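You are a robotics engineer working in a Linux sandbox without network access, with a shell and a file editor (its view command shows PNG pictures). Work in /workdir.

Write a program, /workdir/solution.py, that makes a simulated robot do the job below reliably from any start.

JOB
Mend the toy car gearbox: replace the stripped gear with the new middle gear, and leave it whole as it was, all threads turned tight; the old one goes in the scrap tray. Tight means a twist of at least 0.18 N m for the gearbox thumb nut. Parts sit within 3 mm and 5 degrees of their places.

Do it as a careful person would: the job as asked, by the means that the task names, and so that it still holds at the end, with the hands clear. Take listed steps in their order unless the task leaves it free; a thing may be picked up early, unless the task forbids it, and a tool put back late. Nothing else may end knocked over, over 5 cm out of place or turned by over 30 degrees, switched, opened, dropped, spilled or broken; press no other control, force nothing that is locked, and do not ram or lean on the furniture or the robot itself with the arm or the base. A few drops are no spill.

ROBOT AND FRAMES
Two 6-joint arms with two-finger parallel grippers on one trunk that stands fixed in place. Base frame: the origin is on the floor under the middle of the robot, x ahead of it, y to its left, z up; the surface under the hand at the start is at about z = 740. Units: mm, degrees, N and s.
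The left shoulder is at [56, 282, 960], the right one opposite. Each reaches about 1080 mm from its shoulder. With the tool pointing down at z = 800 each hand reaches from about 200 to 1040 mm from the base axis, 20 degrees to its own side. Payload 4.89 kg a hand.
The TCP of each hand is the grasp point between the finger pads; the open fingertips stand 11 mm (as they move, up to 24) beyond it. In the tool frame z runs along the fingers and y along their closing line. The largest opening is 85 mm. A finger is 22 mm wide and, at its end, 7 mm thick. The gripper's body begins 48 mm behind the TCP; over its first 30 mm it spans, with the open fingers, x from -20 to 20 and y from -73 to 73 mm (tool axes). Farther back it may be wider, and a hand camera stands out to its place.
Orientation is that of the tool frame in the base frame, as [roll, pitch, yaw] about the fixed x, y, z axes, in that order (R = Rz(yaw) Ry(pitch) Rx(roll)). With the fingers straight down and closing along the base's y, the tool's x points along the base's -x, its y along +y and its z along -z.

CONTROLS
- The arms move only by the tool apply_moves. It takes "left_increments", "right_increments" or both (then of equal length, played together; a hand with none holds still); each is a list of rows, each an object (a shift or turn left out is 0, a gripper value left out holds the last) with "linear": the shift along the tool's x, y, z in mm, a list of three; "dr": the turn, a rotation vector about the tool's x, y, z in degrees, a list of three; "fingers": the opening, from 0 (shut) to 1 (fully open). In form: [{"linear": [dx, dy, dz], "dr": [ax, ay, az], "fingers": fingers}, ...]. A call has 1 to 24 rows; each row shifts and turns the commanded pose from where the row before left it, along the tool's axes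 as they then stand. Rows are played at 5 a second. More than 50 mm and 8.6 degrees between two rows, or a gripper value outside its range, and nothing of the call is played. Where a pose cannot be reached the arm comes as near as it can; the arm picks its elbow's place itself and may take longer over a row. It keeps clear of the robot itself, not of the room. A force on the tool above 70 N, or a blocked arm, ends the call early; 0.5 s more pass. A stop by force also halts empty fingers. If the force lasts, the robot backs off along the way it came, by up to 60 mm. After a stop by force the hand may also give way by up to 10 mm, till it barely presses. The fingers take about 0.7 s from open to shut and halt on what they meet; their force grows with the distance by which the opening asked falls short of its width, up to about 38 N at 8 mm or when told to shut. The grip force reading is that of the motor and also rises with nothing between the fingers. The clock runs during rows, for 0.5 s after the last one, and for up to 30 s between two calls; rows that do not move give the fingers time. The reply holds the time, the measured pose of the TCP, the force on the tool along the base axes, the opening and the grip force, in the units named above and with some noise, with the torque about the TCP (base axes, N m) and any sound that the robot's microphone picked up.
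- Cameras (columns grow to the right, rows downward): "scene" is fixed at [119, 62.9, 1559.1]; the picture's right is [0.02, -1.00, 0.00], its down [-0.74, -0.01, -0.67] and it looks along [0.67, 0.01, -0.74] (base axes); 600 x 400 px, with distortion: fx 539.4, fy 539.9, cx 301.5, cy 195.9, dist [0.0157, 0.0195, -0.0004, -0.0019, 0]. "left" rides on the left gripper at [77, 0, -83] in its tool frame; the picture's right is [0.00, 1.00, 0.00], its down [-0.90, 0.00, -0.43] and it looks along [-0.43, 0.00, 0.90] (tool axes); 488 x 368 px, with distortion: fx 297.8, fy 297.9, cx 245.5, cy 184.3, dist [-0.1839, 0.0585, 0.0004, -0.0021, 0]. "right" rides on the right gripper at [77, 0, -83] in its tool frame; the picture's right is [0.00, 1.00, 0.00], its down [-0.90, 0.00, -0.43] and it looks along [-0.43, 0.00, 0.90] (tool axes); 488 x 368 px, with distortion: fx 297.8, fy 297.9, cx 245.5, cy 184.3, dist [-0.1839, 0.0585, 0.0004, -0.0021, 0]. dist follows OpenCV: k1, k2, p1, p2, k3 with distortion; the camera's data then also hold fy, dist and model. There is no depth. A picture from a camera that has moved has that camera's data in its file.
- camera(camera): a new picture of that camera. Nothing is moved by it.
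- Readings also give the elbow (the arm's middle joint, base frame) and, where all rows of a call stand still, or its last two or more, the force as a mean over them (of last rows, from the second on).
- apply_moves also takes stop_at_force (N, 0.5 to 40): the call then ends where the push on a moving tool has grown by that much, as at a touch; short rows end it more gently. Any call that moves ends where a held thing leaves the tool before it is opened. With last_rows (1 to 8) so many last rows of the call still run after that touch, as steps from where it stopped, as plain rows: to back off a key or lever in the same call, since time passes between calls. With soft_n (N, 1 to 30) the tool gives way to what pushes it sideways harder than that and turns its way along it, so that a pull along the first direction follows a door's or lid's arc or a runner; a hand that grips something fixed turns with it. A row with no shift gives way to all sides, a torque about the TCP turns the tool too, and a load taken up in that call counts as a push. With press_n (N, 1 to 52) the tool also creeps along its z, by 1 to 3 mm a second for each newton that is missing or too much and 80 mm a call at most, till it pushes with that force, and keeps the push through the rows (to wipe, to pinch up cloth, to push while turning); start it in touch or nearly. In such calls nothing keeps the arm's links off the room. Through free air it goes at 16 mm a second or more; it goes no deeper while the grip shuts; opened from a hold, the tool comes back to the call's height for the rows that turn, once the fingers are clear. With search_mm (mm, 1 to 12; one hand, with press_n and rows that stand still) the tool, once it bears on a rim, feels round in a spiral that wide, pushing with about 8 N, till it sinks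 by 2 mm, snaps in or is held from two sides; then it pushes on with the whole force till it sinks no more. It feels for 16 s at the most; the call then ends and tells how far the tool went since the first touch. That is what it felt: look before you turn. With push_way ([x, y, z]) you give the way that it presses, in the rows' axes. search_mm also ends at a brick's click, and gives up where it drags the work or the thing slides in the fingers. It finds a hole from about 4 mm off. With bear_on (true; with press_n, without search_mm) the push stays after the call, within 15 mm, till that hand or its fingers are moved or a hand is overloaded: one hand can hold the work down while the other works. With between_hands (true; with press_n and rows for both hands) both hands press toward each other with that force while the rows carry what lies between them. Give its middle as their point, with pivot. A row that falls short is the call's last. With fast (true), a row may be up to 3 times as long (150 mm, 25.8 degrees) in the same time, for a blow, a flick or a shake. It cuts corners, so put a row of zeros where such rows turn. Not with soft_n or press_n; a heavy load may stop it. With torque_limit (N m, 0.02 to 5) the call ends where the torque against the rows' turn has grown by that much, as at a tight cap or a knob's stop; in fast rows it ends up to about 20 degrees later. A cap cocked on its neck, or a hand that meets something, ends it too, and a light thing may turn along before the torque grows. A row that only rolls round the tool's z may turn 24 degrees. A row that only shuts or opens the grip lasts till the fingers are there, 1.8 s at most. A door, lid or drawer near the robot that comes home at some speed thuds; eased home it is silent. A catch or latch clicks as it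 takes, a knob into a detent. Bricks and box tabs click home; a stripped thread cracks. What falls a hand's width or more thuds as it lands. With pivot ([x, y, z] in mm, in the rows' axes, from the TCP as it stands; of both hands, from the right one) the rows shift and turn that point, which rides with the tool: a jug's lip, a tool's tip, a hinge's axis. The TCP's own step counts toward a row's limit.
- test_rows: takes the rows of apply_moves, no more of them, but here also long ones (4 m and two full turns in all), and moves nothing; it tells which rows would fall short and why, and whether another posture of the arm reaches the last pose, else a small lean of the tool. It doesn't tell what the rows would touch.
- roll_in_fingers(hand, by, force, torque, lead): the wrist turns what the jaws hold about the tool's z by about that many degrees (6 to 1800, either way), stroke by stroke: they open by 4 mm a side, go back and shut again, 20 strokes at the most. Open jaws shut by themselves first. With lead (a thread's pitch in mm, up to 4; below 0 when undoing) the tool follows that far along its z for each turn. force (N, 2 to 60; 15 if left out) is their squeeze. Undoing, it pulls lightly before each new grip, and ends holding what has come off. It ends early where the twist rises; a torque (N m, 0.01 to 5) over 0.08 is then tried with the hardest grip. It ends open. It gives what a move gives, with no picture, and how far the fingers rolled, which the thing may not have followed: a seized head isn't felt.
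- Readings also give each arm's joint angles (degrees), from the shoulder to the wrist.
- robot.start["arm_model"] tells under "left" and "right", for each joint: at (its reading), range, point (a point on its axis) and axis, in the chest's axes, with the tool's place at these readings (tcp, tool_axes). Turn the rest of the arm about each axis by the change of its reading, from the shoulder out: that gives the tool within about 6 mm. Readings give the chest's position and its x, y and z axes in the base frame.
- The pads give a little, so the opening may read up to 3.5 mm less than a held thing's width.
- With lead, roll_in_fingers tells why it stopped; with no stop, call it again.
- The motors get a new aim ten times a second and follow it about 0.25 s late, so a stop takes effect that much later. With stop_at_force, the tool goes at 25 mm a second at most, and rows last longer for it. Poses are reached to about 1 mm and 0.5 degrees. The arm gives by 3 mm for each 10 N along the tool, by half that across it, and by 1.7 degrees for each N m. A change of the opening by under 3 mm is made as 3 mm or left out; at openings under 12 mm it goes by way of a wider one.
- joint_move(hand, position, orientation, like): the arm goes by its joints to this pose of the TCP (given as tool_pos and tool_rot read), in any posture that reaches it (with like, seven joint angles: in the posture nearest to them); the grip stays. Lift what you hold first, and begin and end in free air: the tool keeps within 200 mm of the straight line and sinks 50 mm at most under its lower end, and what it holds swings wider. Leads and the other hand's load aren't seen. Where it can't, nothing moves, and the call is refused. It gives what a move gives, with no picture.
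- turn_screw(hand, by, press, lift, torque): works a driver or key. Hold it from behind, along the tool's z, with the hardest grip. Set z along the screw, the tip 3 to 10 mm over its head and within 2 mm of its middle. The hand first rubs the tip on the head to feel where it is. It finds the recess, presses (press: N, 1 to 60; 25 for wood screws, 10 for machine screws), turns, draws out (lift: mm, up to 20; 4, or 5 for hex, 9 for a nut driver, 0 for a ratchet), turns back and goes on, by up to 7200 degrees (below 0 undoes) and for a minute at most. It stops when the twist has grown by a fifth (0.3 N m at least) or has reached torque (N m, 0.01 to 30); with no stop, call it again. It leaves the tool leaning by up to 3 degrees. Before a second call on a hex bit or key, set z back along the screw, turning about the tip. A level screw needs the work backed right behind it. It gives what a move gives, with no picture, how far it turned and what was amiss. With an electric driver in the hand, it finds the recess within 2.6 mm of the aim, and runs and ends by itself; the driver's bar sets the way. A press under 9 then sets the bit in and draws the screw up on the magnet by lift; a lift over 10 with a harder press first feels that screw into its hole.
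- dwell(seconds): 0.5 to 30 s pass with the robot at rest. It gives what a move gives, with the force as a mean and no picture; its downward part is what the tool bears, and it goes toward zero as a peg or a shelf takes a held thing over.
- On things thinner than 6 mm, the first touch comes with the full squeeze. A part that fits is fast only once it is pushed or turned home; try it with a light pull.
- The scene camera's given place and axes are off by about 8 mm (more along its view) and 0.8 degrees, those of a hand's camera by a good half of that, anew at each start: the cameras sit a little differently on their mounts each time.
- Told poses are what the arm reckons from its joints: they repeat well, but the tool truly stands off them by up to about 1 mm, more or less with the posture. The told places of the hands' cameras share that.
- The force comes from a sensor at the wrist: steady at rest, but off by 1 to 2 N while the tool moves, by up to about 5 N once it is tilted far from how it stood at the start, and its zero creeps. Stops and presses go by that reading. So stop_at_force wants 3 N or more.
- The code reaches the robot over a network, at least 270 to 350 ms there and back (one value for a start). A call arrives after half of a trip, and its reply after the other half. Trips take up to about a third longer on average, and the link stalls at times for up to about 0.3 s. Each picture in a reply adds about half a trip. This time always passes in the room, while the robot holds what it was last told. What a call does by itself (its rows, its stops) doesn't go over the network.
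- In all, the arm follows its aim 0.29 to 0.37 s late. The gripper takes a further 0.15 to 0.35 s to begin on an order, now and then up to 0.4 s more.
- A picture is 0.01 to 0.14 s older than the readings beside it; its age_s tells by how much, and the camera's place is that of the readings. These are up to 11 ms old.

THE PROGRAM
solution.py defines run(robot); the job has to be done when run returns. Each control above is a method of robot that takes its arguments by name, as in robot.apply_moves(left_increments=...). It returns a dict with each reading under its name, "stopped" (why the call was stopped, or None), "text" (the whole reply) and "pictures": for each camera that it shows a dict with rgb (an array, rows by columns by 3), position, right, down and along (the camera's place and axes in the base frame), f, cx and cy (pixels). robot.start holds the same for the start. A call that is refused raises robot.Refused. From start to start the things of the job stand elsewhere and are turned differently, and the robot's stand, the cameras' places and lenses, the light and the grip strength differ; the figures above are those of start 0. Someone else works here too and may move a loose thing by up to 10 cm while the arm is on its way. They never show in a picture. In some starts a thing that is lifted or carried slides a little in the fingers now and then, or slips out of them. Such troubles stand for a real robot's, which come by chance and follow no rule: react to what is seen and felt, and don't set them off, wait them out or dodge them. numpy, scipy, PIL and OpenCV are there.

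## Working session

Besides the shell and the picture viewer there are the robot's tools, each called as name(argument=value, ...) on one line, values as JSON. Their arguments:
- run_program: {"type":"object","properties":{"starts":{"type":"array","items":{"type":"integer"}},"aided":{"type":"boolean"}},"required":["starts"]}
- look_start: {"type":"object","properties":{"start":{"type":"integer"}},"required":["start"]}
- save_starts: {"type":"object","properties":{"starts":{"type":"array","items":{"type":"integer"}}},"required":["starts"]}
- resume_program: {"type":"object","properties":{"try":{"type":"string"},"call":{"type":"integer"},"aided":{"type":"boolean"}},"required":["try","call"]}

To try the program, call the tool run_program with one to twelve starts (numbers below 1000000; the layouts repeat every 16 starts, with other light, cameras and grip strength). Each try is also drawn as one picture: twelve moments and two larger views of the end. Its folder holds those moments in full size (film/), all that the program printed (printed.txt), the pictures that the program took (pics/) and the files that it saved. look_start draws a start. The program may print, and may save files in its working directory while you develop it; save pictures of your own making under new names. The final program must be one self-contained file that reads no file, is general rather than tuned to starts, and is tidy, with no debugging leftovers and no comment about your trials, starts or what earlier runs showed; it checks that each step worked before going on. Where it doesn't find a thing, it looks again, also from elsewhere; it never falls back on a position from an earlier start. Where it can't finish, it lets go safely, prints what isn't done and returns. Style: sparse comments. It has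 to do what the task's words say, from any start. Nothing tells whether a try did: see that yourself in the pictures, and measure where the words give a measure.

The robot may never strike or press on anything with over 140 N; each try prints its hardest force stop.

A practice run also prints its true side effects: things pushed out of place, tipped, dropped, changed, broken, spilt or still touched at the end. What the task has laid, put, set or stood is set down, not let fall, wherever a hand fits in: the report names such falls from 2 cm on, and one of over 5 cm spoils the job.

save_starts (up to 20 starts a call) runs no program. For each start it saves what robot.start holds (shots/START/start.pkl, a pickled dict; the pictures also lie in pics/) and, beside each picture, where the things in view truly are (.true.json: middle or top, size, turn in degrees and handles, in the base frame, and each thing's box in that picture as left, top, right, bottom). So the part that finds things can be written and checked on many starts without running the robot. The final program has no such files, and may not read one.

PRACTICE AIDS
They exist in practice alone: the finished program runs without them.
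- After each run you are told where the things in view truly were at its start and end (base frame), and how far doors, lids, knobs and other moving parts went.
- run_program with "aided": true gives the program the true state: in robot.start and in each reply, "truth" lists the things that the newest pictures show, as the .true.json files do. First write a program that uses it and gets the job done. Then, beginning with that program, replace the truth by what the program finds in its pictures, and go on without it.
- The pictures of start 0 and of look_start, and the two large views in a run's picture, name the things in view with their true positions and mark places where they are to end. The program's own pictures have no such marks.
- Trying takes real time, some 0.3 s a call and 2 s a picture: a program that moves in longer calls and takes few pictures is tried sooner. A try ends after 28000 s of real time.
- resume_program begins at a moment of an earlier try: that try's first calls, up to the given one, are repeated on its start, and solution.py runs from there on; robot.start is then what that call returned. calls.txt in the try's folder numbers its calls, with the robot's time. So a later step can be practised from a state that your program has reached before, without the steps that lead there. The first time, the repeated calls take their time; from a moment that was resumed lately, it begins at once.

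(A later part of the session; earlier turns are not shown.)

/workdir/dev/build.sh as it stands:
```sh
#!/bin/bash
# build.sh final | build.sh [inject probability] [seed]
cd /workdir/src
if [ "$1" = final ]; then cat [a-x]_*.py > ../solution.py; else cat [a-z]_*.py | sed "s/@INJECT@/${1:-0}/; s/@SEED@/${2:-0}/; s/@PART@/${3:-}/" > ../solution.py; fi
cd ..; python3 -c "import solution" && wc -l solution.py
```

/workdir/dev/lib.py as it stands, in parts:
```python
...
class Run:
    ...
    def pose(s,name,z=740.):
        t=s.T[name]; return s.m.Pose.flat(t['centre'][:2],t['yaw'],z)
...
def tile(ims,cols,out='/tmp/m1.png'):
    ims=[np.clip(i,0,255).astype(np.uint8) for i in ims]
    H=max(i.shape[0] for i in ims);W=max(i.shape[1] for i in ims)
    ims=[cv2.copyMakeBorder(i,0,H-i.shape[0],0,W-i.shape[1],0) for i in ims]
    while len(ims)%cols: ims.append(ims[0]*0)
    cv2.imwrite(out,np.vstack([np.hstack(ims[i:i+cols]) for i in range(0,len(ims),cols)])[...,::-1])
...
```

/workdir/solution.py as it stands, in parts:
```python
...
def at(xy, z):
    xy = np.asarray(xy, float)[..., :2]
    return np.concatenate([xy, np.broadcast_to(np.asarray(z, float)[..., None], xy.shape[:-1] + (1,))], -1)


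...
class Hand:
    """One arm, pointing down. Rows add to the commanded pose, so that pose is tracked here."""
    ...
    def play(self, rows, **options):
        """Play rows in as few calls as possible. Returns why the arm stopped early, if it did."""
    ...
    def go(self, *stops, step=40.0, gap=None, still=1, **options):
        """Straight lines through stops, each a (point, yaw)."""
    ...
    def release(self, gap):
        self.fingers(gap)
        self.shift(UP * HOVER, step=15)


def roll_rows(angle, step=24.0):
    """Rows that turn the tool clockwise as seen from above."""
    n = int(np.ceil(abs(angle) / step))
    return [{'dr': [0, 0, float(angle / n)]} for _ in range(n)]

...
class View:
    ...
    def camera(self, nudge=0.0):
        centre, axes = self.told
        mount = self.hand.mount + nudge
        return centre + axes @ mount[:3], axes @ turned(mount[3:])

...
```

```bash
cd /workdir && ls runs/044_start302 runs/044_start302/pics | head -90; tail -n 30 runs/044_start302/calls.txt | cut -c1-260; cat runs/044_start30*/printed.txt | head
```

```text
runs/044_start302:
calls.txt
film
film.png
pics
printed.txt
solution.py

runs/044_start302/pics:
000_left.json
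000_left.png
000_right.json
000_right.png
000_scene.json
000_scene.png
005_left.json
005_left.png
008_left.json
008_left.png
010_left.json
010_left.png
015_right.json
015_right.png
018_right.json
018_right.png
021_right.json
021_right.png
028_left.json
028_left.png
030_left.json
030_left.png
033_left.json
033_left.png
035_left.json
035_left.png
038_left.json
038_left.png
089_left.json
089_left.png
134_left.json
134_left.png
144_left.json
144_left.png
146_left.json
146_left.png
148_left.json
148_left.png
151_left.json
151_left.png
153_left.json
153_left.png
155_left.json
155_left.png
157_left.json
157_left.png
164_left.json
164_left.png
179_left.json
179_left.png
191_left.json
191_left.png
198_left.json
198_left.png
200_left.json
200_left.png
208_left.json
208_left.png
217_left.json
217_left.png
219_left.json
219_left.png
229_left.json
229_left.png
238_left.json
238_left.png
240_left.json
240_left.png
248_left.json
248_left.png
251_left.json
251_left.png
253_left.json
253_left.png
255_left.json
255_left.png
257_left.json
257_left.png
259_left.json
259_left.png
261_left.json
304 768.0 s apply_moves
305 773.1 s apply_moves
306 775.5 s apply_moves
307 776.8 s apply_moves
308 782.0 s apply_moves
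309 784.5 s apply_moves
310 786.9 s apply_moves
311 788.4 s apply_moves
312 789.7 s apply_moves
313 791.3 s apply_moves
314 793.9 s apply_moves
315 795.6 s apply_moves
316 799.2 s apply_moves
317 799.6 s camera
318 801.5 s apply_moves
319 801.9 s camera
320 803.9 s apply_moves
321 806.5 s apply_moves
322 807.9 s apply_moves
323 809.2 s apply_moves
324 810.6 s apply_moves
325 813.0 s apply_moves
326 815.2 s apply_moves
327 816.5 s apply_moves
328 817.9 s apply_moves
329 819.9 s apply_moves
330 821.7 s apply_moves
331 823.5 s apply_moves
332 823.8 s camera
333 829.5 s apply_moves
```

View /workdir/runs/044_start307/film.png

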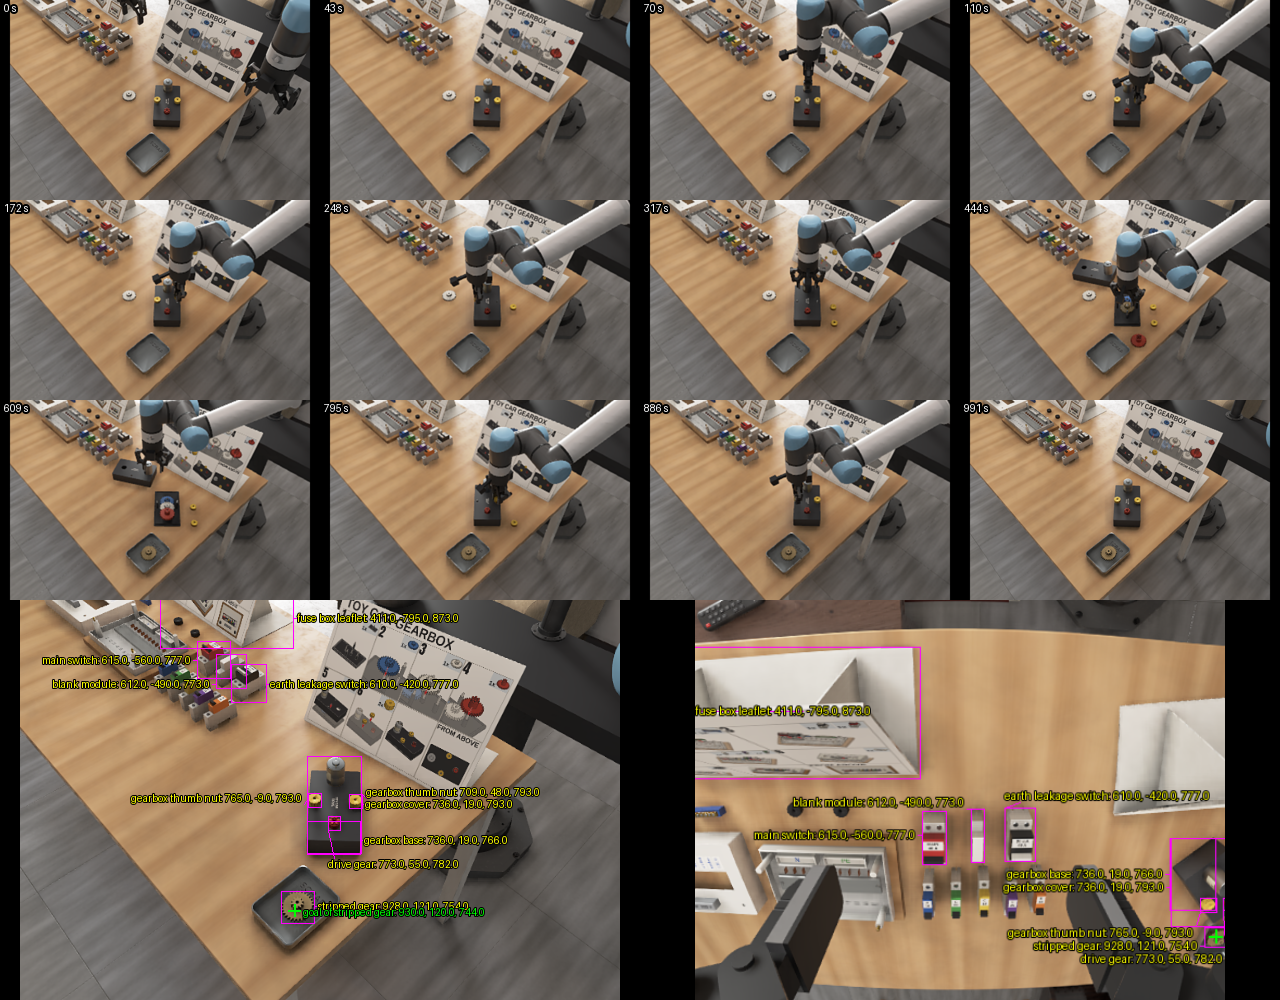

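```bash
cd /workdir && cat > /tmp/t.py <<'E'
import glob,cv2,numpy as np,sys
sys.path.insert(0,'dev')
from lib import tile
ims=[]
for s in range(300,312):
    best=None
    fs=sorted(f for f in glob.glob(f'runs/044_start{s}/pics/*.png') if 'scene' not in f)
    for f in fs:
        n=int(f.split('/')[-1][:3])
        if n<215: continue
        im=cv2.imread(f)[...,::-1].astype(float)+4; r,g,b=np.log(im).transpose(2,0,1)
        red=(r-g>0.55); blue=(b-r>0.5)
        sc=min(red.sum(),6*blue.sum())
        if red.sum()>1500 and blue.sum()>200: best=(f,im,n,np.argwhere(red).mean(0)) if best is None or best[2]>n-30 and red.sum()>2500 else best
    f,im,n,c=best
    im=np.ascontiguousarray(np.clip(im-4,0,255).astype(np.uint8)); cv2.putText(im,f'{s} call {n}',(5,22),0,0.7,(0,255,0),2)
    ims.append(cv2.resize(im,None,fx=0.8,fy=0.8,interpolation=cv2.INTER_AREA))
tile(ims,4)
E
python3 /tmp/t.py; cat dev/exp.sh; wc -l runs/044_start3*/calls.txt; wc -c runs/044_start3*/printed.txt | tail -1
```

```text
#!/bin/bash
# solution.py = library parts + an experiment file + debug wrapper
cd /workdir/src; cat [a-x]_*.py $1 y_hooks.py z_debug.py | sed "s,@INJECT@,0,; s,@SEED@,0,; s,@PART@,," > ../solution.py; cd ..; python3 -c "import solution" && echo ok
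  352 runs/044_start300/calls.txt
  327 runs/044_start301/calls.txt
  333 runs/044_start302/calls.txt
  321 runs/044_start303/calls.txt
  353 runs/044_start304/calls.txt
  334 runs/044_start305/calls.txt
  340 runs/044_start306/calls.txt
  405 runs/044_start307/calls.txt
  321 runs/044_start308/calls.txt
  343 runs/044_start309/calls.txt
  329 runs/044_start310/calls.txt
  329 runs/044_start311/calls.txt
 4087 total
0 total
```

View /tmp/m1.png

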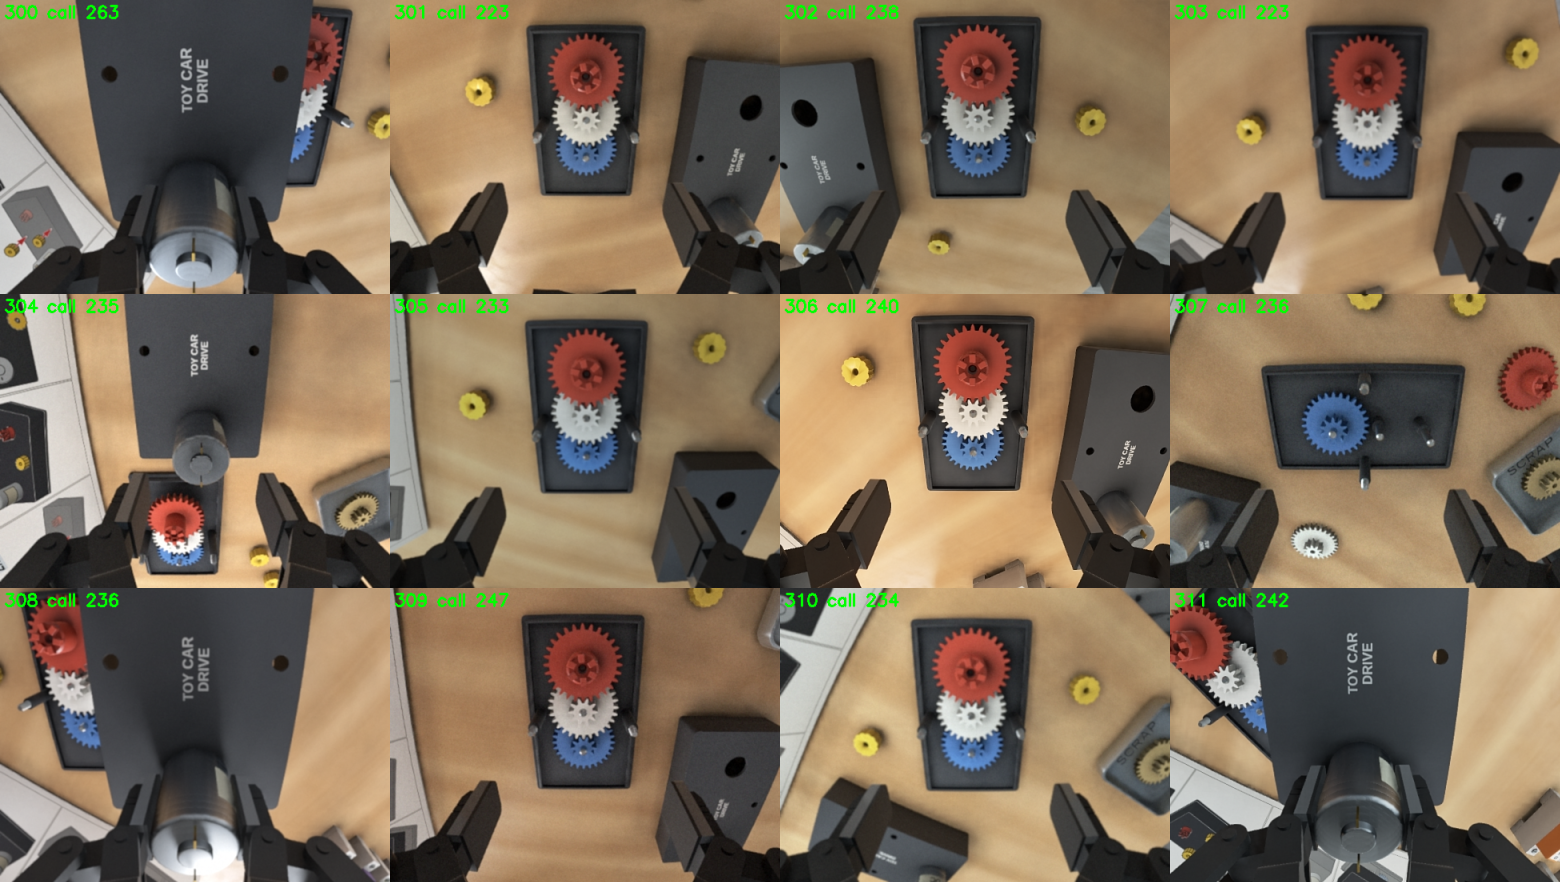

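```bash
cd /workdir && python3 - <<'E'
import glob,cv2,sys
sys.path.insert(0,'dev')
from lib import tile
fs=[f for f in sorted(glob.glob('runs/044_start307/pics/*.png')) if 250<int(f.split('/')[-1][:3])<300][:8]
ims=[]
for f in fs:
    im=cv2.imread(f); cv2.putText(im,f.split('/')[-1],(5,22),0,0.7,(0,255,0),2); ims.append(cv2.resize(im[...,::-1],None,fx=0.6,fy=0.6,interpolation=cv2.INTER_AREA))
tile(ims,4)
E
cat > /tmp/e.py <<'E'


def run(robot):
    import types
    start = dict(robot.start)
    start.setdefault('arm_model', {'left': {'point': [[56, 282, 960]]}, 'right': {'point': [[56, -282, 960]]}})
    r = types.SimpleNamespace(start=start, apply_moves=robot.apply_moves, camera=robot.camera)
    hand = Hand(r, 'left')
    def nuts():
        t = robot.camera(camera='left')['truth']
        return [(x['centre'], x['yaw']) for x in t if 'thumb nut' in x['name']]
    hand.go((np.array([660., 45, 1000]), 66), gap=40)
    for centre, _ in nuts():
        hand.go((at(centre, 900), 66), gap=40)
        hand.go((at(centre, 815), 66), step=8, still=3)
        zero = hand.twist
        hand.play([{'fingers': 0}, {'linear': [0, 0, 4.5]}, {}, {}])
        print('nut', centre, 'gap', hand.gap, 'zero', zero)
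        for k in range(6):
            hand.play(roll_rows(2.5) + [{}, {}])
            print('  wrist', round(hand.pose.yaw, 1), 'twist', round(hand.twist - zero, 3), 'true yaws', [y for _, y in nuts()])
        hand.play([{'linear': [0, 0, -2]}])
        hand.release(40)
        hand.go((at(centre, 900), 66))
E
cd src && cat [a-x]_*.py /tmp/e.py > ../solution.py && cd .. && python3 -c "import solution" && echo ok
```

```text
ok
```

View /tmp/m1.png

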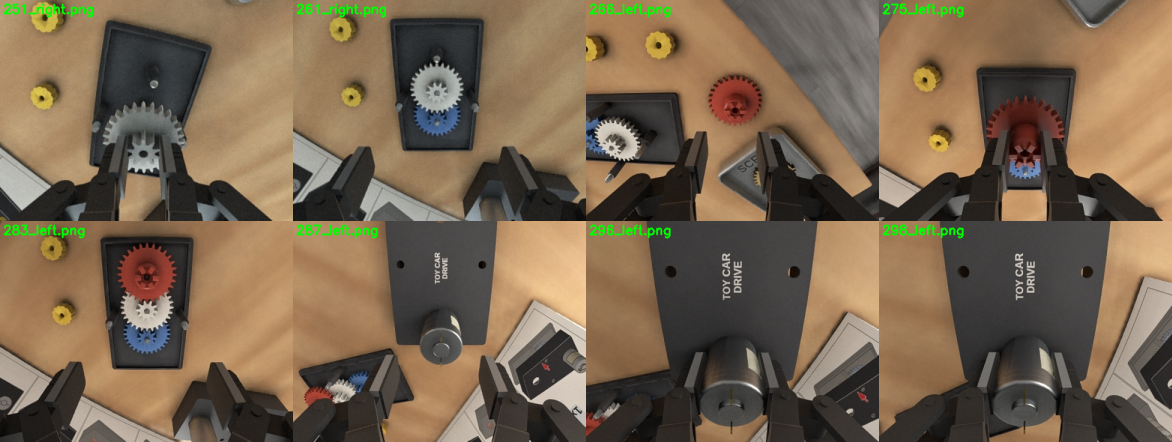

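resume_program(try="044_start302", call=333, aided=true)

```text
start 302: the program ran to its end; ended at 888 s after 40 calls; force stops 0; side effects: none; picture: runs/045_start302/film.png
truly, at the start (base frame, mm): gearbox base middle [659.0, 46.0, 766.0], turned -114.0 degrees; middle gear middle [656.0, -156.0, 750.0], turned 59.0 degrees; drive gear middle [638.0, -1.0, 782.0], turned -114.0 degrees; gearbox cover middle [659.0, 46.0, 793.0], turned -114.0 degrees; gearbox thumb nut middle [623.0, 61.0, 793.0], turned -114.0 degrees; gearbox thumb nut middle [695.0, 28.0, 793.0], turned -114.0 degrees; scrap tray inside top [424.0, -28.0, 744.0], turned -135.0 degrees; scrap tray middle [424.0, -28.0, 751.0], turned -135.0 degrees; circuit breaker middle [916.0, 180.0, 777.0], turned -135.0 degrees; circuit breaker middle [946.0, 221.0, 777.0], turned -135.0 degrees; gearbox leaflet middle [853.0, -258.0, 873.0], turned -131.0 degrees; circuit breaker middle [985.0, 252.0, 777.0], turned -135.0 degrees; circuit breaker middle [1018.0, 290.0, 777.0], turned -135.0 degrees
truly, at the end (base frame, mm): gearbox base middle [659.0, 44.0, 766.0], turned -118.0 degrees; drive gear middle [635.0, -1.0, 782.0], turned -106.0 degrees; gearbox cover middle [660.0, 44.0, 793.0], turned -118.0 degrees; gearbox thumb nut middle [624.0, 62.0, 793.0], turned 15.0 degrees; gearbox thumb nut middle [694.0, 25.0, 793.0], turned 52.0 degrees; stripped gear middle [424.0, -28.0, 754.0], turned -123.0 degrees; scrap tray inside top [424.0, -28.0, 744.0], turned -135.0 degrees; circuit breaker middle [916.0, 180.0, 777.0], turned -135.0 degrees; scrap tray middle [424.0, -28.0, 751.0], turned -135.0 degrees; gearbox leaflet middle [853.0, -258.0, 873.0],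 turned -131.0 degrees; circuit breaker middle [946.0, 221.0, 777.0], turned -135.0 degrees; earth leakage switch middle [1032.0, 127.0, 777.0], turned -135.0 degrees; circuit breaker middle [985.0, 252.0, 777.0], turned -135.0 degrees; blank module middle [1080.0, 178.0, 773.0], turned -135.0 degrees
nut [622.0, 60.0, 793.0] gap 25.2 zero 0.0
  wrist 63.9 twist 0.09 true yaws [25.0, 60.0]
  wrist 61.6 twist 0.19 true yaws [25.0, 60.0]
  wrist 59.2 twist 0.26 true yaws [23.0, 60.0]
  wrist 56.8 twist 0.31 true yaws [21.0, 60.0]
  wrist 54.0 twist 0.24 true yaws [19.0, 59.0]
  wrist 51.7 twist 0.31 true yaws [17.0, 58.0]
nut [695.0, 27.0, 793.0] gap 25.7 zero 0.0
  wrist 63.6 twist 0.08 true yaws [16.0, 58.0]
  wrist 61.1 twist 0.02 true yaws [16.0, 58.0]
  wrist 58.8 twist 0.15 true yaws [16.0, 57.0]
  wrist 56.2 twist 0.21 true yaws [16.0, 56.0]
  wrist 54.0 twist 0.27 true yaws [16.0, 54.0]
  wrist 51.3 twist 0.28 true yaws [15.0, 52.0]
```

```bash
cd /workdir && cat > /tmp/e.py <<'E'


def run(robot):
    import types
    start = dict(robot.start)
    start.setdefault('arm_model', {'left': {'point': [[56, 282, 960]]}, 'right': {'point': [[56, -282, 960]]}})
    r = types.SimpleNamespace(start=start, apply_moves=robot.apply_moves, camera=robot.camera)
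    hand = Hand(r, 'left')
    def truth():
        return robot.camera(camera='left')['truth']
    def nuts():
        return [(x['centre'], x['yaw']) for x in truth() if 'thumb nut' in x['name']]
    hand.go((np.array([660., 45, 1000]), 66), gap=40)
    for centre, _ in nuts():
        hand.go((at(centre, 900), 40), gap=40)
        hand.go((at(centre, 815), 40), step=8, still=3)
        zero = hand.twist
        hand.play([{'fingers': 0}, {'linear': [0, 0, 8]}, {}, {}])
        print('nut', centre, 'gap', hand.gap, 'zero', zero, 'F', hand.force)
        for step, n in ((-2, 5), (-5, 6), (5, 6), (2.5, 10)):
            for k in range(n):
                hand.play(roll_rows(step))
                t = truth()
                print('  wrist', round(hand.pose.yaw, 1), 'T', round(hand.twist - zero, 2), [x['yaw'] for x in t if 'thumb nut' in x['name'] or 'cover' in x['name']])
                if hand.twist - zero > 0.42: break
        hand.play([{'linear': [0, 0, -6]}])
        hand.release(40)
        hand.go((at(centre, 900), 66))
E
cd src && cat [a-x]_*.py /tmp/e.py > ../solution.py && cd .. && python3 -c "import solution" && echo ok
```

```text
ok
```

resume_program(try="044_start302", call=333, aided=true)

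```text
start 302: the program ran to its end; ended at 957 s after 124 calls; force stops 0; side effects: none; picture: runs/046_start302/film.png
truly, at the start (base frame, mm): gearbox base middle [659.0, 46.0, 766.0], turned -114.0 degrees; middle gear middle [656.0, -156.0, 750.0], turned 59.0 degrees; drive gear middle [638.0, -1.0, 782.0], turned -114.0 degrees; gearbox cover middle [659.0, 46.0, 793.0], turned -114.0 degrees; gearbox thumb nut middle [623.0, 61.0, 793.0], turned -114.0 degrees; gearbox thumb nut middle [695.0, 28.0, 793.0], turned -114.0 degrees; scrap tray inside top [424.0, -28.0, 744.0], turned -135.0 degrees; scrap tray middle [424.0, -28.0, 751.0], turned -135.0 degrees; circuit breaker middle [916.0, 180.0, 777.0], turned -135.0 degrees; circuit breaker middle [946.0, 221.0, 777.0], turned -135.0 degrees; gearbox leaflet middle [853.0, -258.0, 873.0], turned -131.0 degrees; circuit breaker middle [985.0, 252.0, 777.0], turned -135.0 degrees; circuit breaker middle [1018.0, 290.0, 777.0], turned -135.0 degrees
truly, at the end (base frame, mm): gearbox base middle [660.0, 45.0, 766.0], turned -114.0 degrees; drive gear middle [639.0, -2.0, 782.0], turned -102.0 degrees; gearbox cover middle [660.0, 45.0, 793.0], turned -114.0 degrees; gearbox thumb nut middle [623.0, 60.0, 793.0], turned 26.0 degrees; gearbox thumb nut middle [696.0, 27.0, 793.0], turned 61.0 degrees; stripped gear middle [424.0, -28.0, 754.0], turned -123.0 degrees; scrap tray inside top [424.0, -28.0, 744.0], turned -135.0 degrees; circuit breaker middle [916.0, 180.0, 777.0], turned -135.0 degrees; scrap tray middle [424.0, -28.0, 751.0], turned -135.0 degrees; gearbox leaflet middle [853.0, -258.0, 873.0], turned -131.0 degrees; circuit breaker middle [946.0, 221.0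, 777.0], turned -135.0 degrees; earth leakage switch middle [1032.0, 127.0, 777.0], turned -135.0 degrees; circuit breaker middle [985.0, 252.0, 777.0], turned -135.0 degrees; blank module middle [1080.0, 178.0, 773.0], turned -135.0 degrees
nut [622.0, 60.0, 793.0] gap 25.9 zero 0.0 F [-4.87  1.69 17.77]
  wrist 41.5 T -0.27 [-113.0, 27.0, 60.0]
  wrist 43.4 T -0.22 [-113.0, 29.0, 60.0]
  wrist 45.5 T -0.23 [-113.0, 31.0, 61.0]
  wrist 47.7 T -0.19 [-113.0, 33.0, 61.0]
  wrist 49.6 T -0.14 [-113.0, 35.0, 61.0]
  wrist 54.8 T -0.11 [-113.0, 40.0, 61.0]
  wrist 59.9 T -0.08 [-113.0, 45.0, 61.0]
  wrist 64.8 T -0.05 [-113.0, 50.0, 61.0]
  wrist 69.9 T -0.05 [-113.0, 55.0, 61.0]
  wrist 74.7 T -0.04 [-113.0, 60.0, 61.0]
  wrist 79.9 T -0.03 [-113.0, 66.0, 61.0]
  wrist 75.1 T 0.02 [-113.0, 61.0, 61.0]
  wrist 70.2 T 0.02 [-113.0, 56.0, 61.0]
  wrist 65.0 T 0.03 [-113.0, 51.0, 61.0]
  wrist 60.2 T 0.06 [-113.0, 46.0, 61.0]
  wrist 55.3 T 0.11 [-113.0, 41.0, 61.0]
  wrist 50.3 T 0.16 [-113.0, 37.0, 61.0]
  wrist 47.9 T 0.1 [-113.0, 36.0, 61.0]
  wrist 45.3 T 0.08 [-113.0, 35.0, 61.0]
  wrist 42.9 T 0.08 [-113.0, 35.0, 61.0]
  wrist 40.4 T 0.04 [-113.0, 35.0, 61.0]
  wrist 37.6 T 0.08 [-113.0, 35.0, 61.0]
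  wrist 35.3 T 0.18 [-113.0, 34.0, 61.0]
  wrist 33.0 T 0.22 [-113.0, 32.0, 61.0]
  wrist 30.2 T 0.11 [-114.0, 30.0, 60.0]
  wrist 28.0 T 0.25 [-114.0, 28.0, 60.0]
  wrist 25.8 T 0.27 [-114.0, 26.0, 60.0]
nut [695.0, 27.0, 793.0] gap 25.9 zero -0.01 F [-4.61  1.43 17.75]
  wrist 41.1 T -0.22 [-114.0, 26.0, 61.0]
  wrist 43.5 T -0.21 [-114.0, 26.0, 63.0]
  wrist 45.3 T -0.19 [-114.0, 26.0, 65.0]
  wrist 47.5 T -0.21 [-114.0, 26.0, 67.0]
  wrist 49.4 T -0.17 [-114.0, 26.0, 69.0]
  wrist 54.4 T -0.14 [-113.0, 26.0, 74.0]
  wrist 59.9 T -0.07 [-113.0, 26.0, 79.0]
  wrist 64.8 T -0.06 [-113.0, 26.0, 84.0]
  wrist 69.8 T 0.04 [-113.0, 26.0, 89.0]
  wrist 74.6 T -0.03 [-113.0, 26.0, 94.0]
  wrist 79.8 T -0.03 [-113.0, 26.0, 99.0]
  wrist 75.0 T 0.03 [-113.0, 26.0, 94.0]
  wrist 69.8 T -0.04 [-113.0, 26.0, 89.0]
  wrist 65.1 T 0.06 [-113.0, 26.0, 84.0]
  wrist 60.1 T 0.09 [-113.0, 26.0, 79.0]
  wrist 55.1 T 0.14 [-113.0, 26.0, 74.0]
  wrist 50.4 T 0.2 [-113.0, 26.0, 70.0]
  wrist 47.7 T 0.12 [-113.0, 26.0, 68.0]
  wrist 45.3 T 0.2 [-114.0, 26.0, 67.0]
  wrist 42.7 T 0.17 [-114.0, 26.0, 67.0]
  wrist 40.0 T 0.08 [-114.0, 26.0, 67.0]
  wrist 37.5 T 0.07 [-114.0, 26.0, 67.0]
  wrist 34.9 T 0.0 [-114.0, 26.0, 67.0]
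  wrist 32.7 T 0.15 [-114.0, 26.0, 67.0]
  wrist 30.3 T 0.23 [-114.0, 26.0, 66.0]
  wrist 28.1 T 0.27 [-114.0, 26.0, 64.0]
  wrist 25.3 T 0.3 [-114.0, 26.0, 61.0]
```

```bash
cd /workdir && dev/build.sh final && md5sum solution.py dev/final_044.py
```

```text
1466 solution.py
250f225d19dc68811964edae5c0aaf99  solution.py
250f225d19dc68811964edae5c0aaf99  dev/final_044.py
```

run_program(starts=[312,313,314,315,316,317,318,319,320,321,322,323])

```text
start 312: the program ran to its end; ended at 295 s after 105 calls; force stops 0; side effects: none; picture: runs/047_start312/film.png
truly, at the start (base frame, mm): gearbox base middle [555.0, -162.0, 766.0], turned -103.0 degrees; middle gear middle [685.0, 18.0, 750.0], turned 151.0 degrees; drive gear middle [544.0, -212.0, 782.0], turned -103.0 degrees; gearbox cover middle [555.0, -162.0, 793.0], turned -103.0 degrees; gearbox thumb nut middle [516.0, -155.0, 793.0], turned -103.0 degrees; gearbox thumb nut middle [594.0, -172.0, 793.0], turned -103.0 degrees; scrap tray inside top [389.0, -63.0, 744.0], turned -135.0 degrees; scrap tray middle [389.0, -63.0, 751.0], turned -135.0 degrees
truly, at the end (base frame, mm): gearbox base middle [559.0, -162.0, 766.0], turned -103.0 degrees; middle gear middle [685.0, 18.0, 750.0], turned 151.0 degrees; drive gear middle [548.0, -212.0, 782.0], turned -104.0 degrees; gearbox cover middle [559.0, -162.0, 793.0], turned -103.0 degrees; gearbox thumb nut middle [444.0, -180.0, 748.0], turned 46.0 degrees; gearbox thumb nut middle [660.0, -172.0, 748.0], turned 44.0 degrees; scrap tray inside top [389.0, -63.0, 744.0], turned -135.0 degrees
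Stopped: the cover does not come up. Not done: take off the cover; take off the drive gear; put the stripped gear in the scrap tray; fit the new gear; fit the drive gear; fit the cover; screw the thumb nut tight; screw the thumb nut tight; slide the gearbox back to where it stood.

start 313: the program ran to its end; ended at 828 s after 338 calls; force stops 0; side effects: none; picture: runs/047_start313/film.png
truly, at the start (base frame, mm): gearbox base middle [657.0, 51.0, 766.0], turned 149.0 degrees; middle gear middle [771.0, 178.0, 750.0], turned -65.0 degrees; drive gear middle [614.0, 78.0, 782.0], turned 149.0 degrees; gearbox cover middle [657.0, 51.0, 793.0], turned 149.0 degrees; gearbox thumb nut middle [677.0, 86.0, 793.0], turned 149.0 degrees; gearbox thumb nut middle [636.0, 18.0, 793.0], turned 149.0 degrees; scrap tray inside top [424.0, -28.0, 744.0], turned -135.0 degrees; circuit breaker middle [916.0, 180.0, 777.0], turned -135.0 degrees; circuit breaker middle [946.0, 221.0, 777.0], turned -135.0 degrees; circuit breaker middle [985.0, 252.0, 777.0], turned -135.0 degrees; scrap tray middle [424.0, -28.0, 751.0], turned -135.0 degrees; circuit breaker middle [1018.0, 290.0, 777.0], turned -135.0 degrees
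truly, at the end (base frame, mm): gearbox base middle [658.0, 52.0, 766.0], turned 149.0 degrees; drive gear middle [614.0, 79.0, 782.0], turned 149.0 degrees; gearbox cover middle [658.0, 52.0, 793.0], turned 149.0 degrees; gearbox thumb nut middle [677.0, 87.0, 793.0], turned -45.0 degrees; gearbox thumb nut middle [636.0, 18.0, 793.0], turned -49.0 degrees; stripped gear middle [426.0, -28.0, 754.0], turned 138.0 degrees; scrap tray inside top [424.0, -28.0, 744.0], turned -135.0 degrees

start 314: the program ran to its end; ended at 930 s after 367 calls; force stops 0; side effects: none; picture: runs/047_start314/film.png
truly, at the start (base frame, mm): gearbox base middle [731.0, -7.0, 766.0], turned 150.0 degrees; middle gear middle [811.0, 130.0, 750.0], turned 176.0 degrees; drive gear middle [686.0, 18.0, 782.0], turned 150.0 degrees; gearbox cover middle [731.0, -7.0, 793.0], turned 150.0 degrees; gearbox thumb nut middle [750.0, 28.0, 793.0], turned 150.0 degrees; gearbox thumb nut middle [710.0, -41.0, 793.0], turned 150.0 degrees; scrap tray inside top [495.0, -28.0, 744.0], turned -135.0 degrees; scrap tray middle [495.0, -28.0, 751.0], turned -135.0 degrees
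truly, at the end (base frame, mm): gearbox base middle [729.0, -7.0, 766.0], turned 150.0 degrees; first gear middle [751.0, -19.0, 758.0], turned 150.0 degrees; middle gear middle [718.0, 0.0, 768.0], turned 9.0 degrees; drive gear middle [685.0, 19.0, 782.0], turned 71.0 degrees; gearbox cover middle [730.0, -6.0, 793.0], turned 150.0 degrees; gearbox thumb nut middle [748.0, 29.0, 793.0], turned -89.0 degrees; gearbox thumb nut middle [708.0, -41.0, 793.0], turned -90.0 degrees; stripped gear middle [495.0, -29.0, 754.0], turned 162.0 degrees; scrap tray inside top [495.0, -28.0, 744.0], turned -135.0 degrees

start 315: the program ran to its end; ended at 872 s after 345 calls; force stops 0; side effects: none; picture: runs/047_start315/film.png
truly, at the start (base frame, mm): gearbox base middle [650.0, -221.0, 766.0], turned -140.0 degrees; middle gear middle [732.0, -73.0, 750.0], turned 56.0 degrees; drive gear middle [611.0, -253.0, 782.0], turned -140.0 degrees; gearbox cover middle [650.0, -221.0, 793.0], turned -140.0 degrees; gearbox thumb nut middle [624.0, -191.0, 793.0], turned -140.0 degrees; gearbox thumb nut middle [675.0, -252.0, 793.0], turned -140.0 degrees; scrap tray inside top [583.0, -39.0, 744.0], turned -65.0 degrees; scrap tray middle [583.0, -39.0, 751.0], turned -65.0 degrees; gearbox leaflet middle [858.0, -341.0, 873.0], turned -140.0 degrees
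truly, at the end (base frame, mm): gearbox base middle [649.0, -221.0, 766.0], turned -141.0 degrees; middle gear middle [640.0, -229.0, 768.0], turned 0.0 degrees; drive gear middle [610.0, -254.0, 782.0], turned -140.0 degrees; gearbox cover middle [650.0, -221.0, 793.0], turned -140.0 degrees; gearbox thumb nut middle [623.0, -191.0, 793.0], turned -10.0 degrees; gearbox thumb nut middle [674.0, -253.0, 793.0], turned 75.0 degrees; stripped gear middle [583.0, -39.0, 754.0], turned -117.0 degrees; scrap tray inside top [583.0, -39.0, 744.0], turned -65.0 degrees

start 316: the program ran to its end; ended at 880 s after 348 calls; force stops 0; side effects: none; picture: runs/047_start316/film.png
truly, at the start (base frame, mm): gearbox base middle [650.0, -52.0, 766.0], turned -151.0 degrees; middle gear middle [877.0, 39.0, 750.0], turned -146.0 degrees; drive gear middle [605.0, -76.0, 782.0], turned -151.0 degrees; gearbox cover middle [650.0, -52.0, 793.0], turned -151.0 degrees; gearbox thumb nut middle [630.0, -17.0, 793.0], turned -151.0 degrees; gearbox thumb nut middle [669.0, -87.0, 793.0], turned -151.0 degrees; scrap tray inside top [460.0, -134.0, 744.0], turned -135.0 degrees; scrap tray middle [460.0, -134.0, 751.0], turned -135.0 degrees
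truly, at the end (base frame, mm): gearbox base middle [648.0, -52.0, 766.0], turned -151.0 degrees; first gear middle [669.0, -41.0, 758.0], turned -151.0 degrees; middle gear middle [636.0, -59.0, 768.0], turned 106.0 degrees; drive gear middle [603.0, -77.0, 782.0], turned 169.0 degrees; gearbox cover middle [649.0, -52.0, 793.0], turned -151.0 degrees; gearbox thumb nut middle [628.0, -18.0, 793.0], turned 23.0 degrees; gearbox thumb nut middle [666.0, -88.0, 793.0], turned 5.0 degrees; stripped gear middle [459.0, -134.0, 754.0], turned -147.0 degrees; scrap tray inside top [460.0, -134.0, 744.0], turned -135.0 degrees

start 317: the program ran to its end; ended at 783 s after 305 calls; force stops 0; side effects: none; picture: runs/047_start317/film.png
truly, at the start (base frame, mm): gearbox base middle [606.0, -71.0, 766.0], turned -155.0 degrees; middle gear middle [710.0, -178.0, 750.0], turned 125.0 degrees; drive gear middle [560.0, -93.0, 782.0], turned -155.0 degrees; gearbox cover middle [606.0, -71.0, 793.0], turned -155.0 degrees; gearbox thumb nut middle [588.0, -35.0, 793.0], turned -155.0 degrees; gearbox thumb nut middle [622.0, -108.0, 793.0], turned -155.0 degrees; scrap tray inside top [389.0, -134.0, 744.0], turned -135.0 degrees; gearbox leaflet middle [841.0, -326.0, 873.0], turned -146.0 degrees; scrap tray middle [389.0, -134.0, 751.0], turned -135.0 degrees
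truly, at the end (base frame, mm): gearbox base middle [605.0, -73.0, 766.0], turned -155.0 degrees; middle gear middle [594.0, -78.0, 768.0], turned 167.0 degrees; drive gear middle [559.0, -94.0, 782.0], turned -142.0 degrees; gearbox cover middle [606.0, -73.0, 793.0], turned -155.0 degrees; gearbox thumb nut middle [587.0, -37.0, 793.0], turned -18.0 degrees; gearbox thumb nut middle [621.0, -109.0, 793.0], turned -31.0 degrees; stripped gear middle [390.0, -134.0, 754.0], turned -153.0 degrees; scrap tray inside top [389.0, -134.0, 744.0], turned -135.0 degrees

start 318: the program ran to its end; ended at 822 s after 318 calls; force stops 0; side effects: none; picture: runs/047_start318/film.png
truly, at the start (base frame, mm): gearbox base middle [659.0, 46.0, 766.0], turned -114.0 degrees; middle gear middle [656.0, -156.0, 750.0], turned 59.0 degrees; drive gear middle [638.0, -1.0, 782.0], turned -114.0 degrees; gearbox cover middle [659.0, 46.0, 793.0], turned -114.0 degrees; gearbox thumb nut middle [623.0, 61.0, 793.0], turned -114.0 degrees; gearbox thumb nut middle [695.0, 28.0, 793.0], turned -114.0 degrees; scrap tray inside top [424.0, -28.0, 744.0], turned -135.0 degrees; scrap tray middle [424.0, -28.0, 751.0], turned -135.0 degrees; gearbox leaflet middle [853.0, -258.0, 873.0], turned -131.0 degrees; circuit breaker middle [916.0, 180.0, 777.0], turned -135.0 degrees
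truly, at the end (base frame, mm): gearbox base middle [659.0, 44.0, 766.0], turned -115.0 degrees; drive gear middle [638.0, -2.0, 782.0], turned -103.0 degrees; gearbox cover middle [659.0, 45.0, 793.0], turned -114.0 degrees; gearbox thumb nut middle [622.0, 60.0, 793.0], turned 54.0 degrees; gearbox thumb nut middle [695.0, 27.0, 793.0], turned 36.0 degrees; stripped gear middle [425.0, -28.0, 754.0], turned -123.0 degrees; scrap tray inside top [424.0, -28.0, 744.0], turned -135.0 degrees

start 319: the program ran to its end; ended at 818 s after 327 calls; force stops 0; side effects: none; picture: runs/047_start319/film.png
truly, at the start (base frame, mm): gearbox base middle [567.0, -25.0, 766.0], turned -174.0 degrees; middle gear middle [517.0, -207.0, 750.0], turned -9.0 degrees; drive gear middle [517.0, -30.0, 782.0], turned -174.0 degrees; gearbox cover middle [567.0, -25.0, 793.0], turned -174.0 degrees; gearbox thumb nut middle [562.0, 15.0, 793.0], turned -174.0 degrees; gearbox thumb nut middle [571.0, -64.0, 793.0], turned -174.0 degrees; scrap tray inside top [354.0, -170.0, 744.0], turned -135.0 degrees; gearbox leaflet middle [794.0, -368.0, 873.0], turned -117.0 degrees; circuit breaker middle [845.0, 39.0, 777.0], turned -135.0 degrees; circuit breaker middle [875.0, 80.0, 777.0], turned -135.0 degrees; circuit breaker middle [914.0, 111.0, 777.0], turned -135.0 degrees; scrap tray middle [354.0, -170.0, 751.0], turned -135.0 degrees
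truly, at the end (base frame, mm): gearbox base middle [568.0, -25.0, 766.0], turned -174.0 degrees; middle gear middle [555.0, -26.0, 768.0], turned 5.0 degrees; drive gear middle [517.0, -30.0, 782.0], turned -173.0 degrees; gearbox cover middle [568.0, -24.0, 793.0], turned -174.0 degrees; gearbox thumb nut middle [563.0, 15.0, 793.0], turned -19.0 degrees; gearbox thumb nut middle [571.0, -65.0, 793.0], turned -45.0 degrees; stripped gear middle [354.0, -169.0, 754.0], turned -177.0 degrees; scrap tray inside top [354.0, -170.0, 744.0], turned -135.0 degrees

start 320: the program ran to its end; ended at 847 s after 352 calls; force stops 0; side effects: none; picture: runs/047_start320/film.png
truly, at the start (base frame, mm): gearbox base middle [814.0, 2.0, 766.0], turned -131.0 degrees; middle gear middle [865.0, 165.0, 750.0], turned -5.0 degrees; drive gear middle [781.0, -36.0, 782.0], turned -131.0 degrees; gearbox cover middle [814.0, 2.0, 793.0], turned -131.0 degrees; gearbox thumb nut middle [784.0, 28.0, 793.0], turned -131.0 degrees; gearbox thumb nut middle [844.0, -25.0, 793.0], turned -131.0 degrees; scrap tray inside top [622.0, 128.0, 744.0], turned -15.0 degrees; scrap tray middle [622.0, 128.0, 751.0], turned -15.0 degrees; gearbox leaflet middle [899.0, -187.0, 873.0], turned -130.0 degrees
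truly, at the end (base frame, mm): gearbox base middle [813.0, 2.0, 766.0], turned -131.0 degrees; drive gear middle [780.0, -37.0, 782.0], turned -132.0 degrees; gearbox cover middle [814.0, 2.0, 793.0], turned -131.0 degrees; gearbox thumb nut middle [783.0, 27.0, 793.0], turned 5.0 degrees; gearbox thumb nut middle [843.0, -26.0, 793.0], turned 83.0 degrees; stripped gear middle [622.0, 129.0, 754.0], turned -123.0 degrees; scrap tray inside top [622.0, 128.0, 744.0], turned -15.0 degrees

start 321: the program ran to its end; ended at 818 s after 331 calls; force stops 0; side effects: none; picture: runs/047_start321/film.png
truly, at the start (base frame, mm): gearbox base middle [631.0, -186.0, 766.0], turned -113.0 degrees; middle gear middle [707.0, 95.0, 750.0], turned 117.0 degrees; drive gear middle [612.0, -233.0, 782.0], turned -113.0 degrees; gearbox cover middle [631.0, -186.0, 793.0], turned -113.0 degrees; gearbox thumb nut middle [594.0, -171.0, 793.0], turned -113.0 degrees; gearbox thumb nut middle [668.0, -202.0, 793.0], turned -113.0 degrees; scrap tray inside top [389.0, -134.0, 744.0], turned -135.0 degrees; gearbox leaflet middle [861.0, -337.0, 873.0], turned -123.0 degrees; circuit breaker middle [880.0, 75.0, 777.0], turned -135.0 degrees; circuit breaker middle [911.0, 115.0, 777.0], turned -135.0 degrees; scrap tray middle [389.0, -134.0, 751.0], turned -135.0 degrees
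truly, at the end (base frame, mm): gearbox base middle [631.0, -186.0, 766.0], turned -113.0 degrees; middle gear middle [625.0, -198.0, 768.0], turned 105.0 degrees; drive gear middle [610.0, -233.0, 782.0], turned -103.0 degrees; gearbox cover middle [631.0, -186.0, 793.0], turned -113.0 degrees; gearbox thumb nut middle [593.0, -172.0, 793.0], turned 7.0 degrees; gearbox thumb nut middle [667.0, -203.0, 793.0], turned 17.0 degrees; stripped gear middle [389.0, -134.0, 754.0], turned -93.0 degrees; scrap tray inside top [389.0, -134.0, 744.0], turned -135.0 degrees

start 322: the program ran to its end; ended at 830 s after 334 calls; force stops 0; side effects: none; picture: runs/047_start322/film.png
truly, at the start (base frame, mm): gearbox base middle [671.0, 39.0, 766.0], turned -177.0 degrees; middle gear middle [748.0, -174.0, 750.0], turned 84.0 degrees; drive gear middle [621.0, 36.0, 782.0], turned -177.0 degrees; gearbox cover middle [671.0, 39.0, 793.0], turned -177.0 degrees; gearbox thumb nut middle [668.0, 79.0, 793.0], turned -177.0 degrees; gearbox thumb nut middle [673.0, -1.0, 793.0], turned -177.0 degrees; scrap tray inside top [424.0, -99.0, 744.0], turned -135.0 degrees; gearbox leaflet middle [876.0, -321.0, 873.0], turned -145.0 degrees
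truly, at the end (base frame, mm): gearbox base middle [671.0, 39.0, 766.0], turned -177.0 degrees; drive gear middle [620.0, 36.0, 782.0], turned -164.0 degrees; gearbox cover middle [671.0, 39.0, 793.0], turned -177.0 degrees; gearbox thumb nut middle [668.0, 79.0, 793.0], turned -37.0 degrees; gearbox thumb nut middle [672.0, -1.0, 793.0], turned -54.0 degrees; stripped gear middle [424.0, -99.0, 754.0], turned 162.0 degrees; scrap tray inside top [424.0, -99.0, 744.0], turned -135.0 degrees

start 323: the program ran to its end; ended at 947 s after 398 calls; force stops 0; side effects: none; picture: runs/047_start323/film.png
truly, at the start (base frame, mm): gearbox base middle [736.0, 19.0, 766.0], turned 44.0 degrees; middle gear middle [807.0, -140.0, 750.0], turned -28.0 degrees; drive gear middle [773.0, 54.0, 782.0], turned 44.0 degrees; gearbox cover middle [736.0, 19.0, 793.0], turned 44.0 degrees; gearbox thumb nut middle [765.0, -9.0, 793.0], turned 44.0 degrees; gearbox thumb nut middle [709.0, 48.0, 793.0], turned 44.0 degrees; scrap tray inside top [930.0, 120.0, 744.0], turned 90.0 degrees; gearbox leaflet middle [461.0, -47.0, 873.0], turned 97.0 degrees; earth leakage switch middle [610.0, -420.0, 777.0], turned 90.0 degrees; circuit breaker middle [730.0, -375.0, 777.0], turned 90.0 degrees; circuit breaker middle [737.0, -425.0, 777.0], turned 90.0 degrees; blank module middle [612.0, -490.0, 773.0], turned 90.0 degrees
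truly, at the end (base frame, mm): gearbox base middle [737.0, 18.0, 766.0], turned 44.0 degrees; drive gear middle [773.0, 54.0, 782.0], turned -45.0 degrees; gearbox cover middle [737.0, 19.0, 793.0], turned 44.0 degrees; gearbox thumb nut middle [765.0, -10.0, 793.0], turned -153.0 degrees; gearbox thumb nut middle [710.0, 48.0, 793.0], turned 177.0 degrees; stripped gear middle [929.0, 120.0, 754.0], turned 108.0 degrees; scrap tray inside top [930.0, 120.0, 744.0], turned 90.0 degrees; fuse box leaflet middle [411.0, -795.0, 873.0], turned 90.0 degrees; blank module middle [612.0, -490.0, 773.0], turned 90.0 degrees; main switch middle [615.0, -560.0, 777.0], turned 90.0 degrees; earth leakage switch middle [610.0, -420.0, 777.0], turned 90.0 degrees
```

View /workdir/runs/047_start312/film.png

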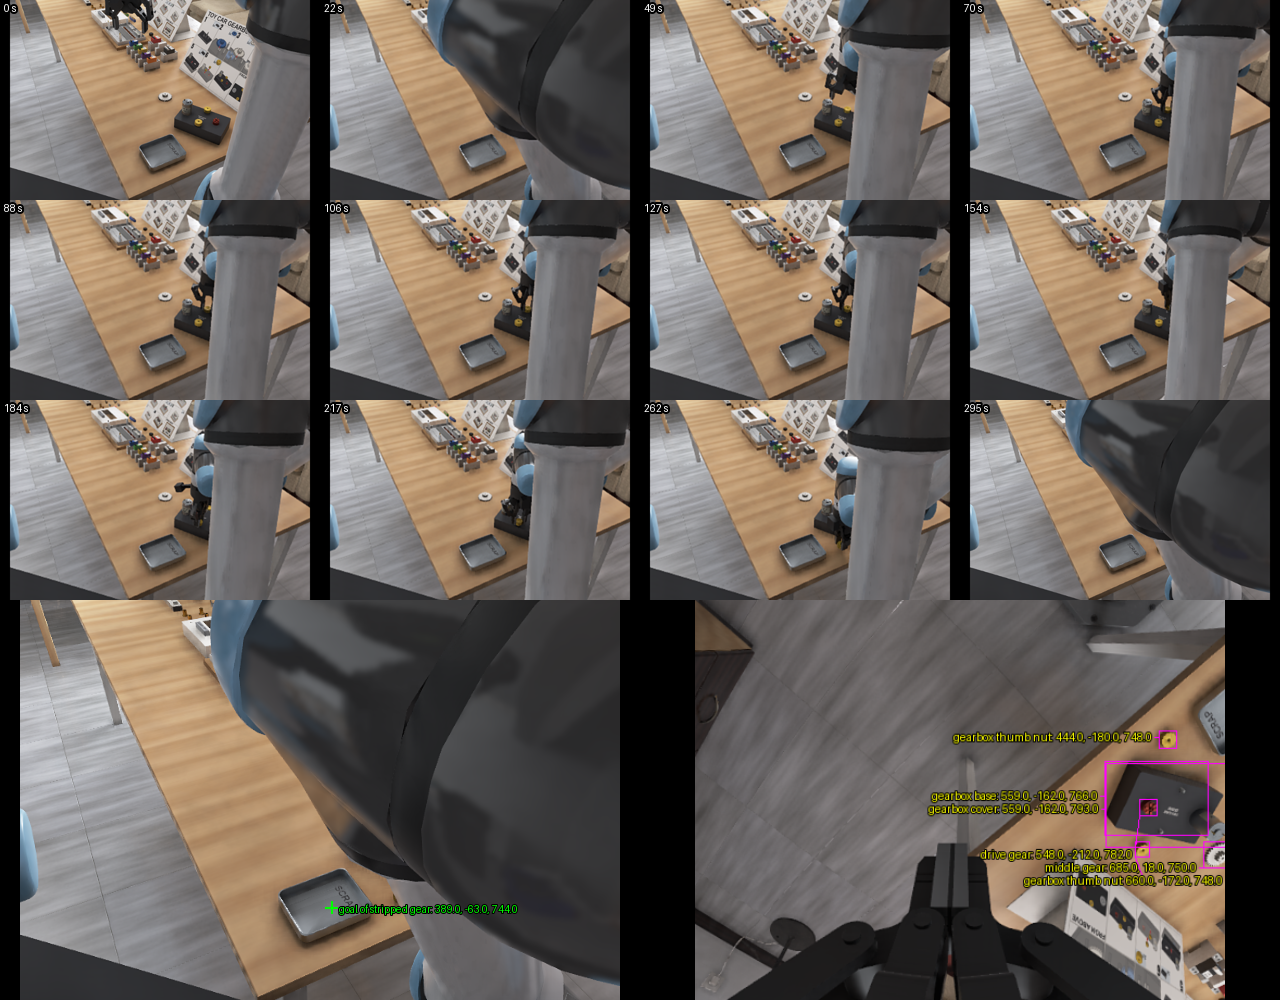

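```bash
cd /workdir && tail -n 22 runs/047_start312/calls.txt; ls runs/047_start312/pics | tail -8; dev/build.sh 0 0
```

```text
84 237.4 s apply_moves
85 239.7 s apply_moves
86 243.4 s apply_moves
87 248.7 s apply_moves
88 250.9 s apply_moves
89 254.6 s apply_moves
90 256.6 s apply_moves
91 258.1 s apply_moves
92 261.8 s apply_moves
93 264.8 s apply_moves
94 266.6 s apply_moves
95 268.3 s apply_moves
96 272.7 s apply_moves
97 273.0 s camera
98 275.0 s apply_moves
99 277.5 s apply_moves
100 279.8 s apply_moves
101 282.0 s apply_moves
102 285.7 s apply_moves
103 286.9 s camera
104 290.1 s apply_moves
105 294.9 s apply_moves
033_right.json
033_right.png
080_right.json
080_right.png
126_right.json
126_right.png
133_right.json
133_right.png
1562 solution.py
```

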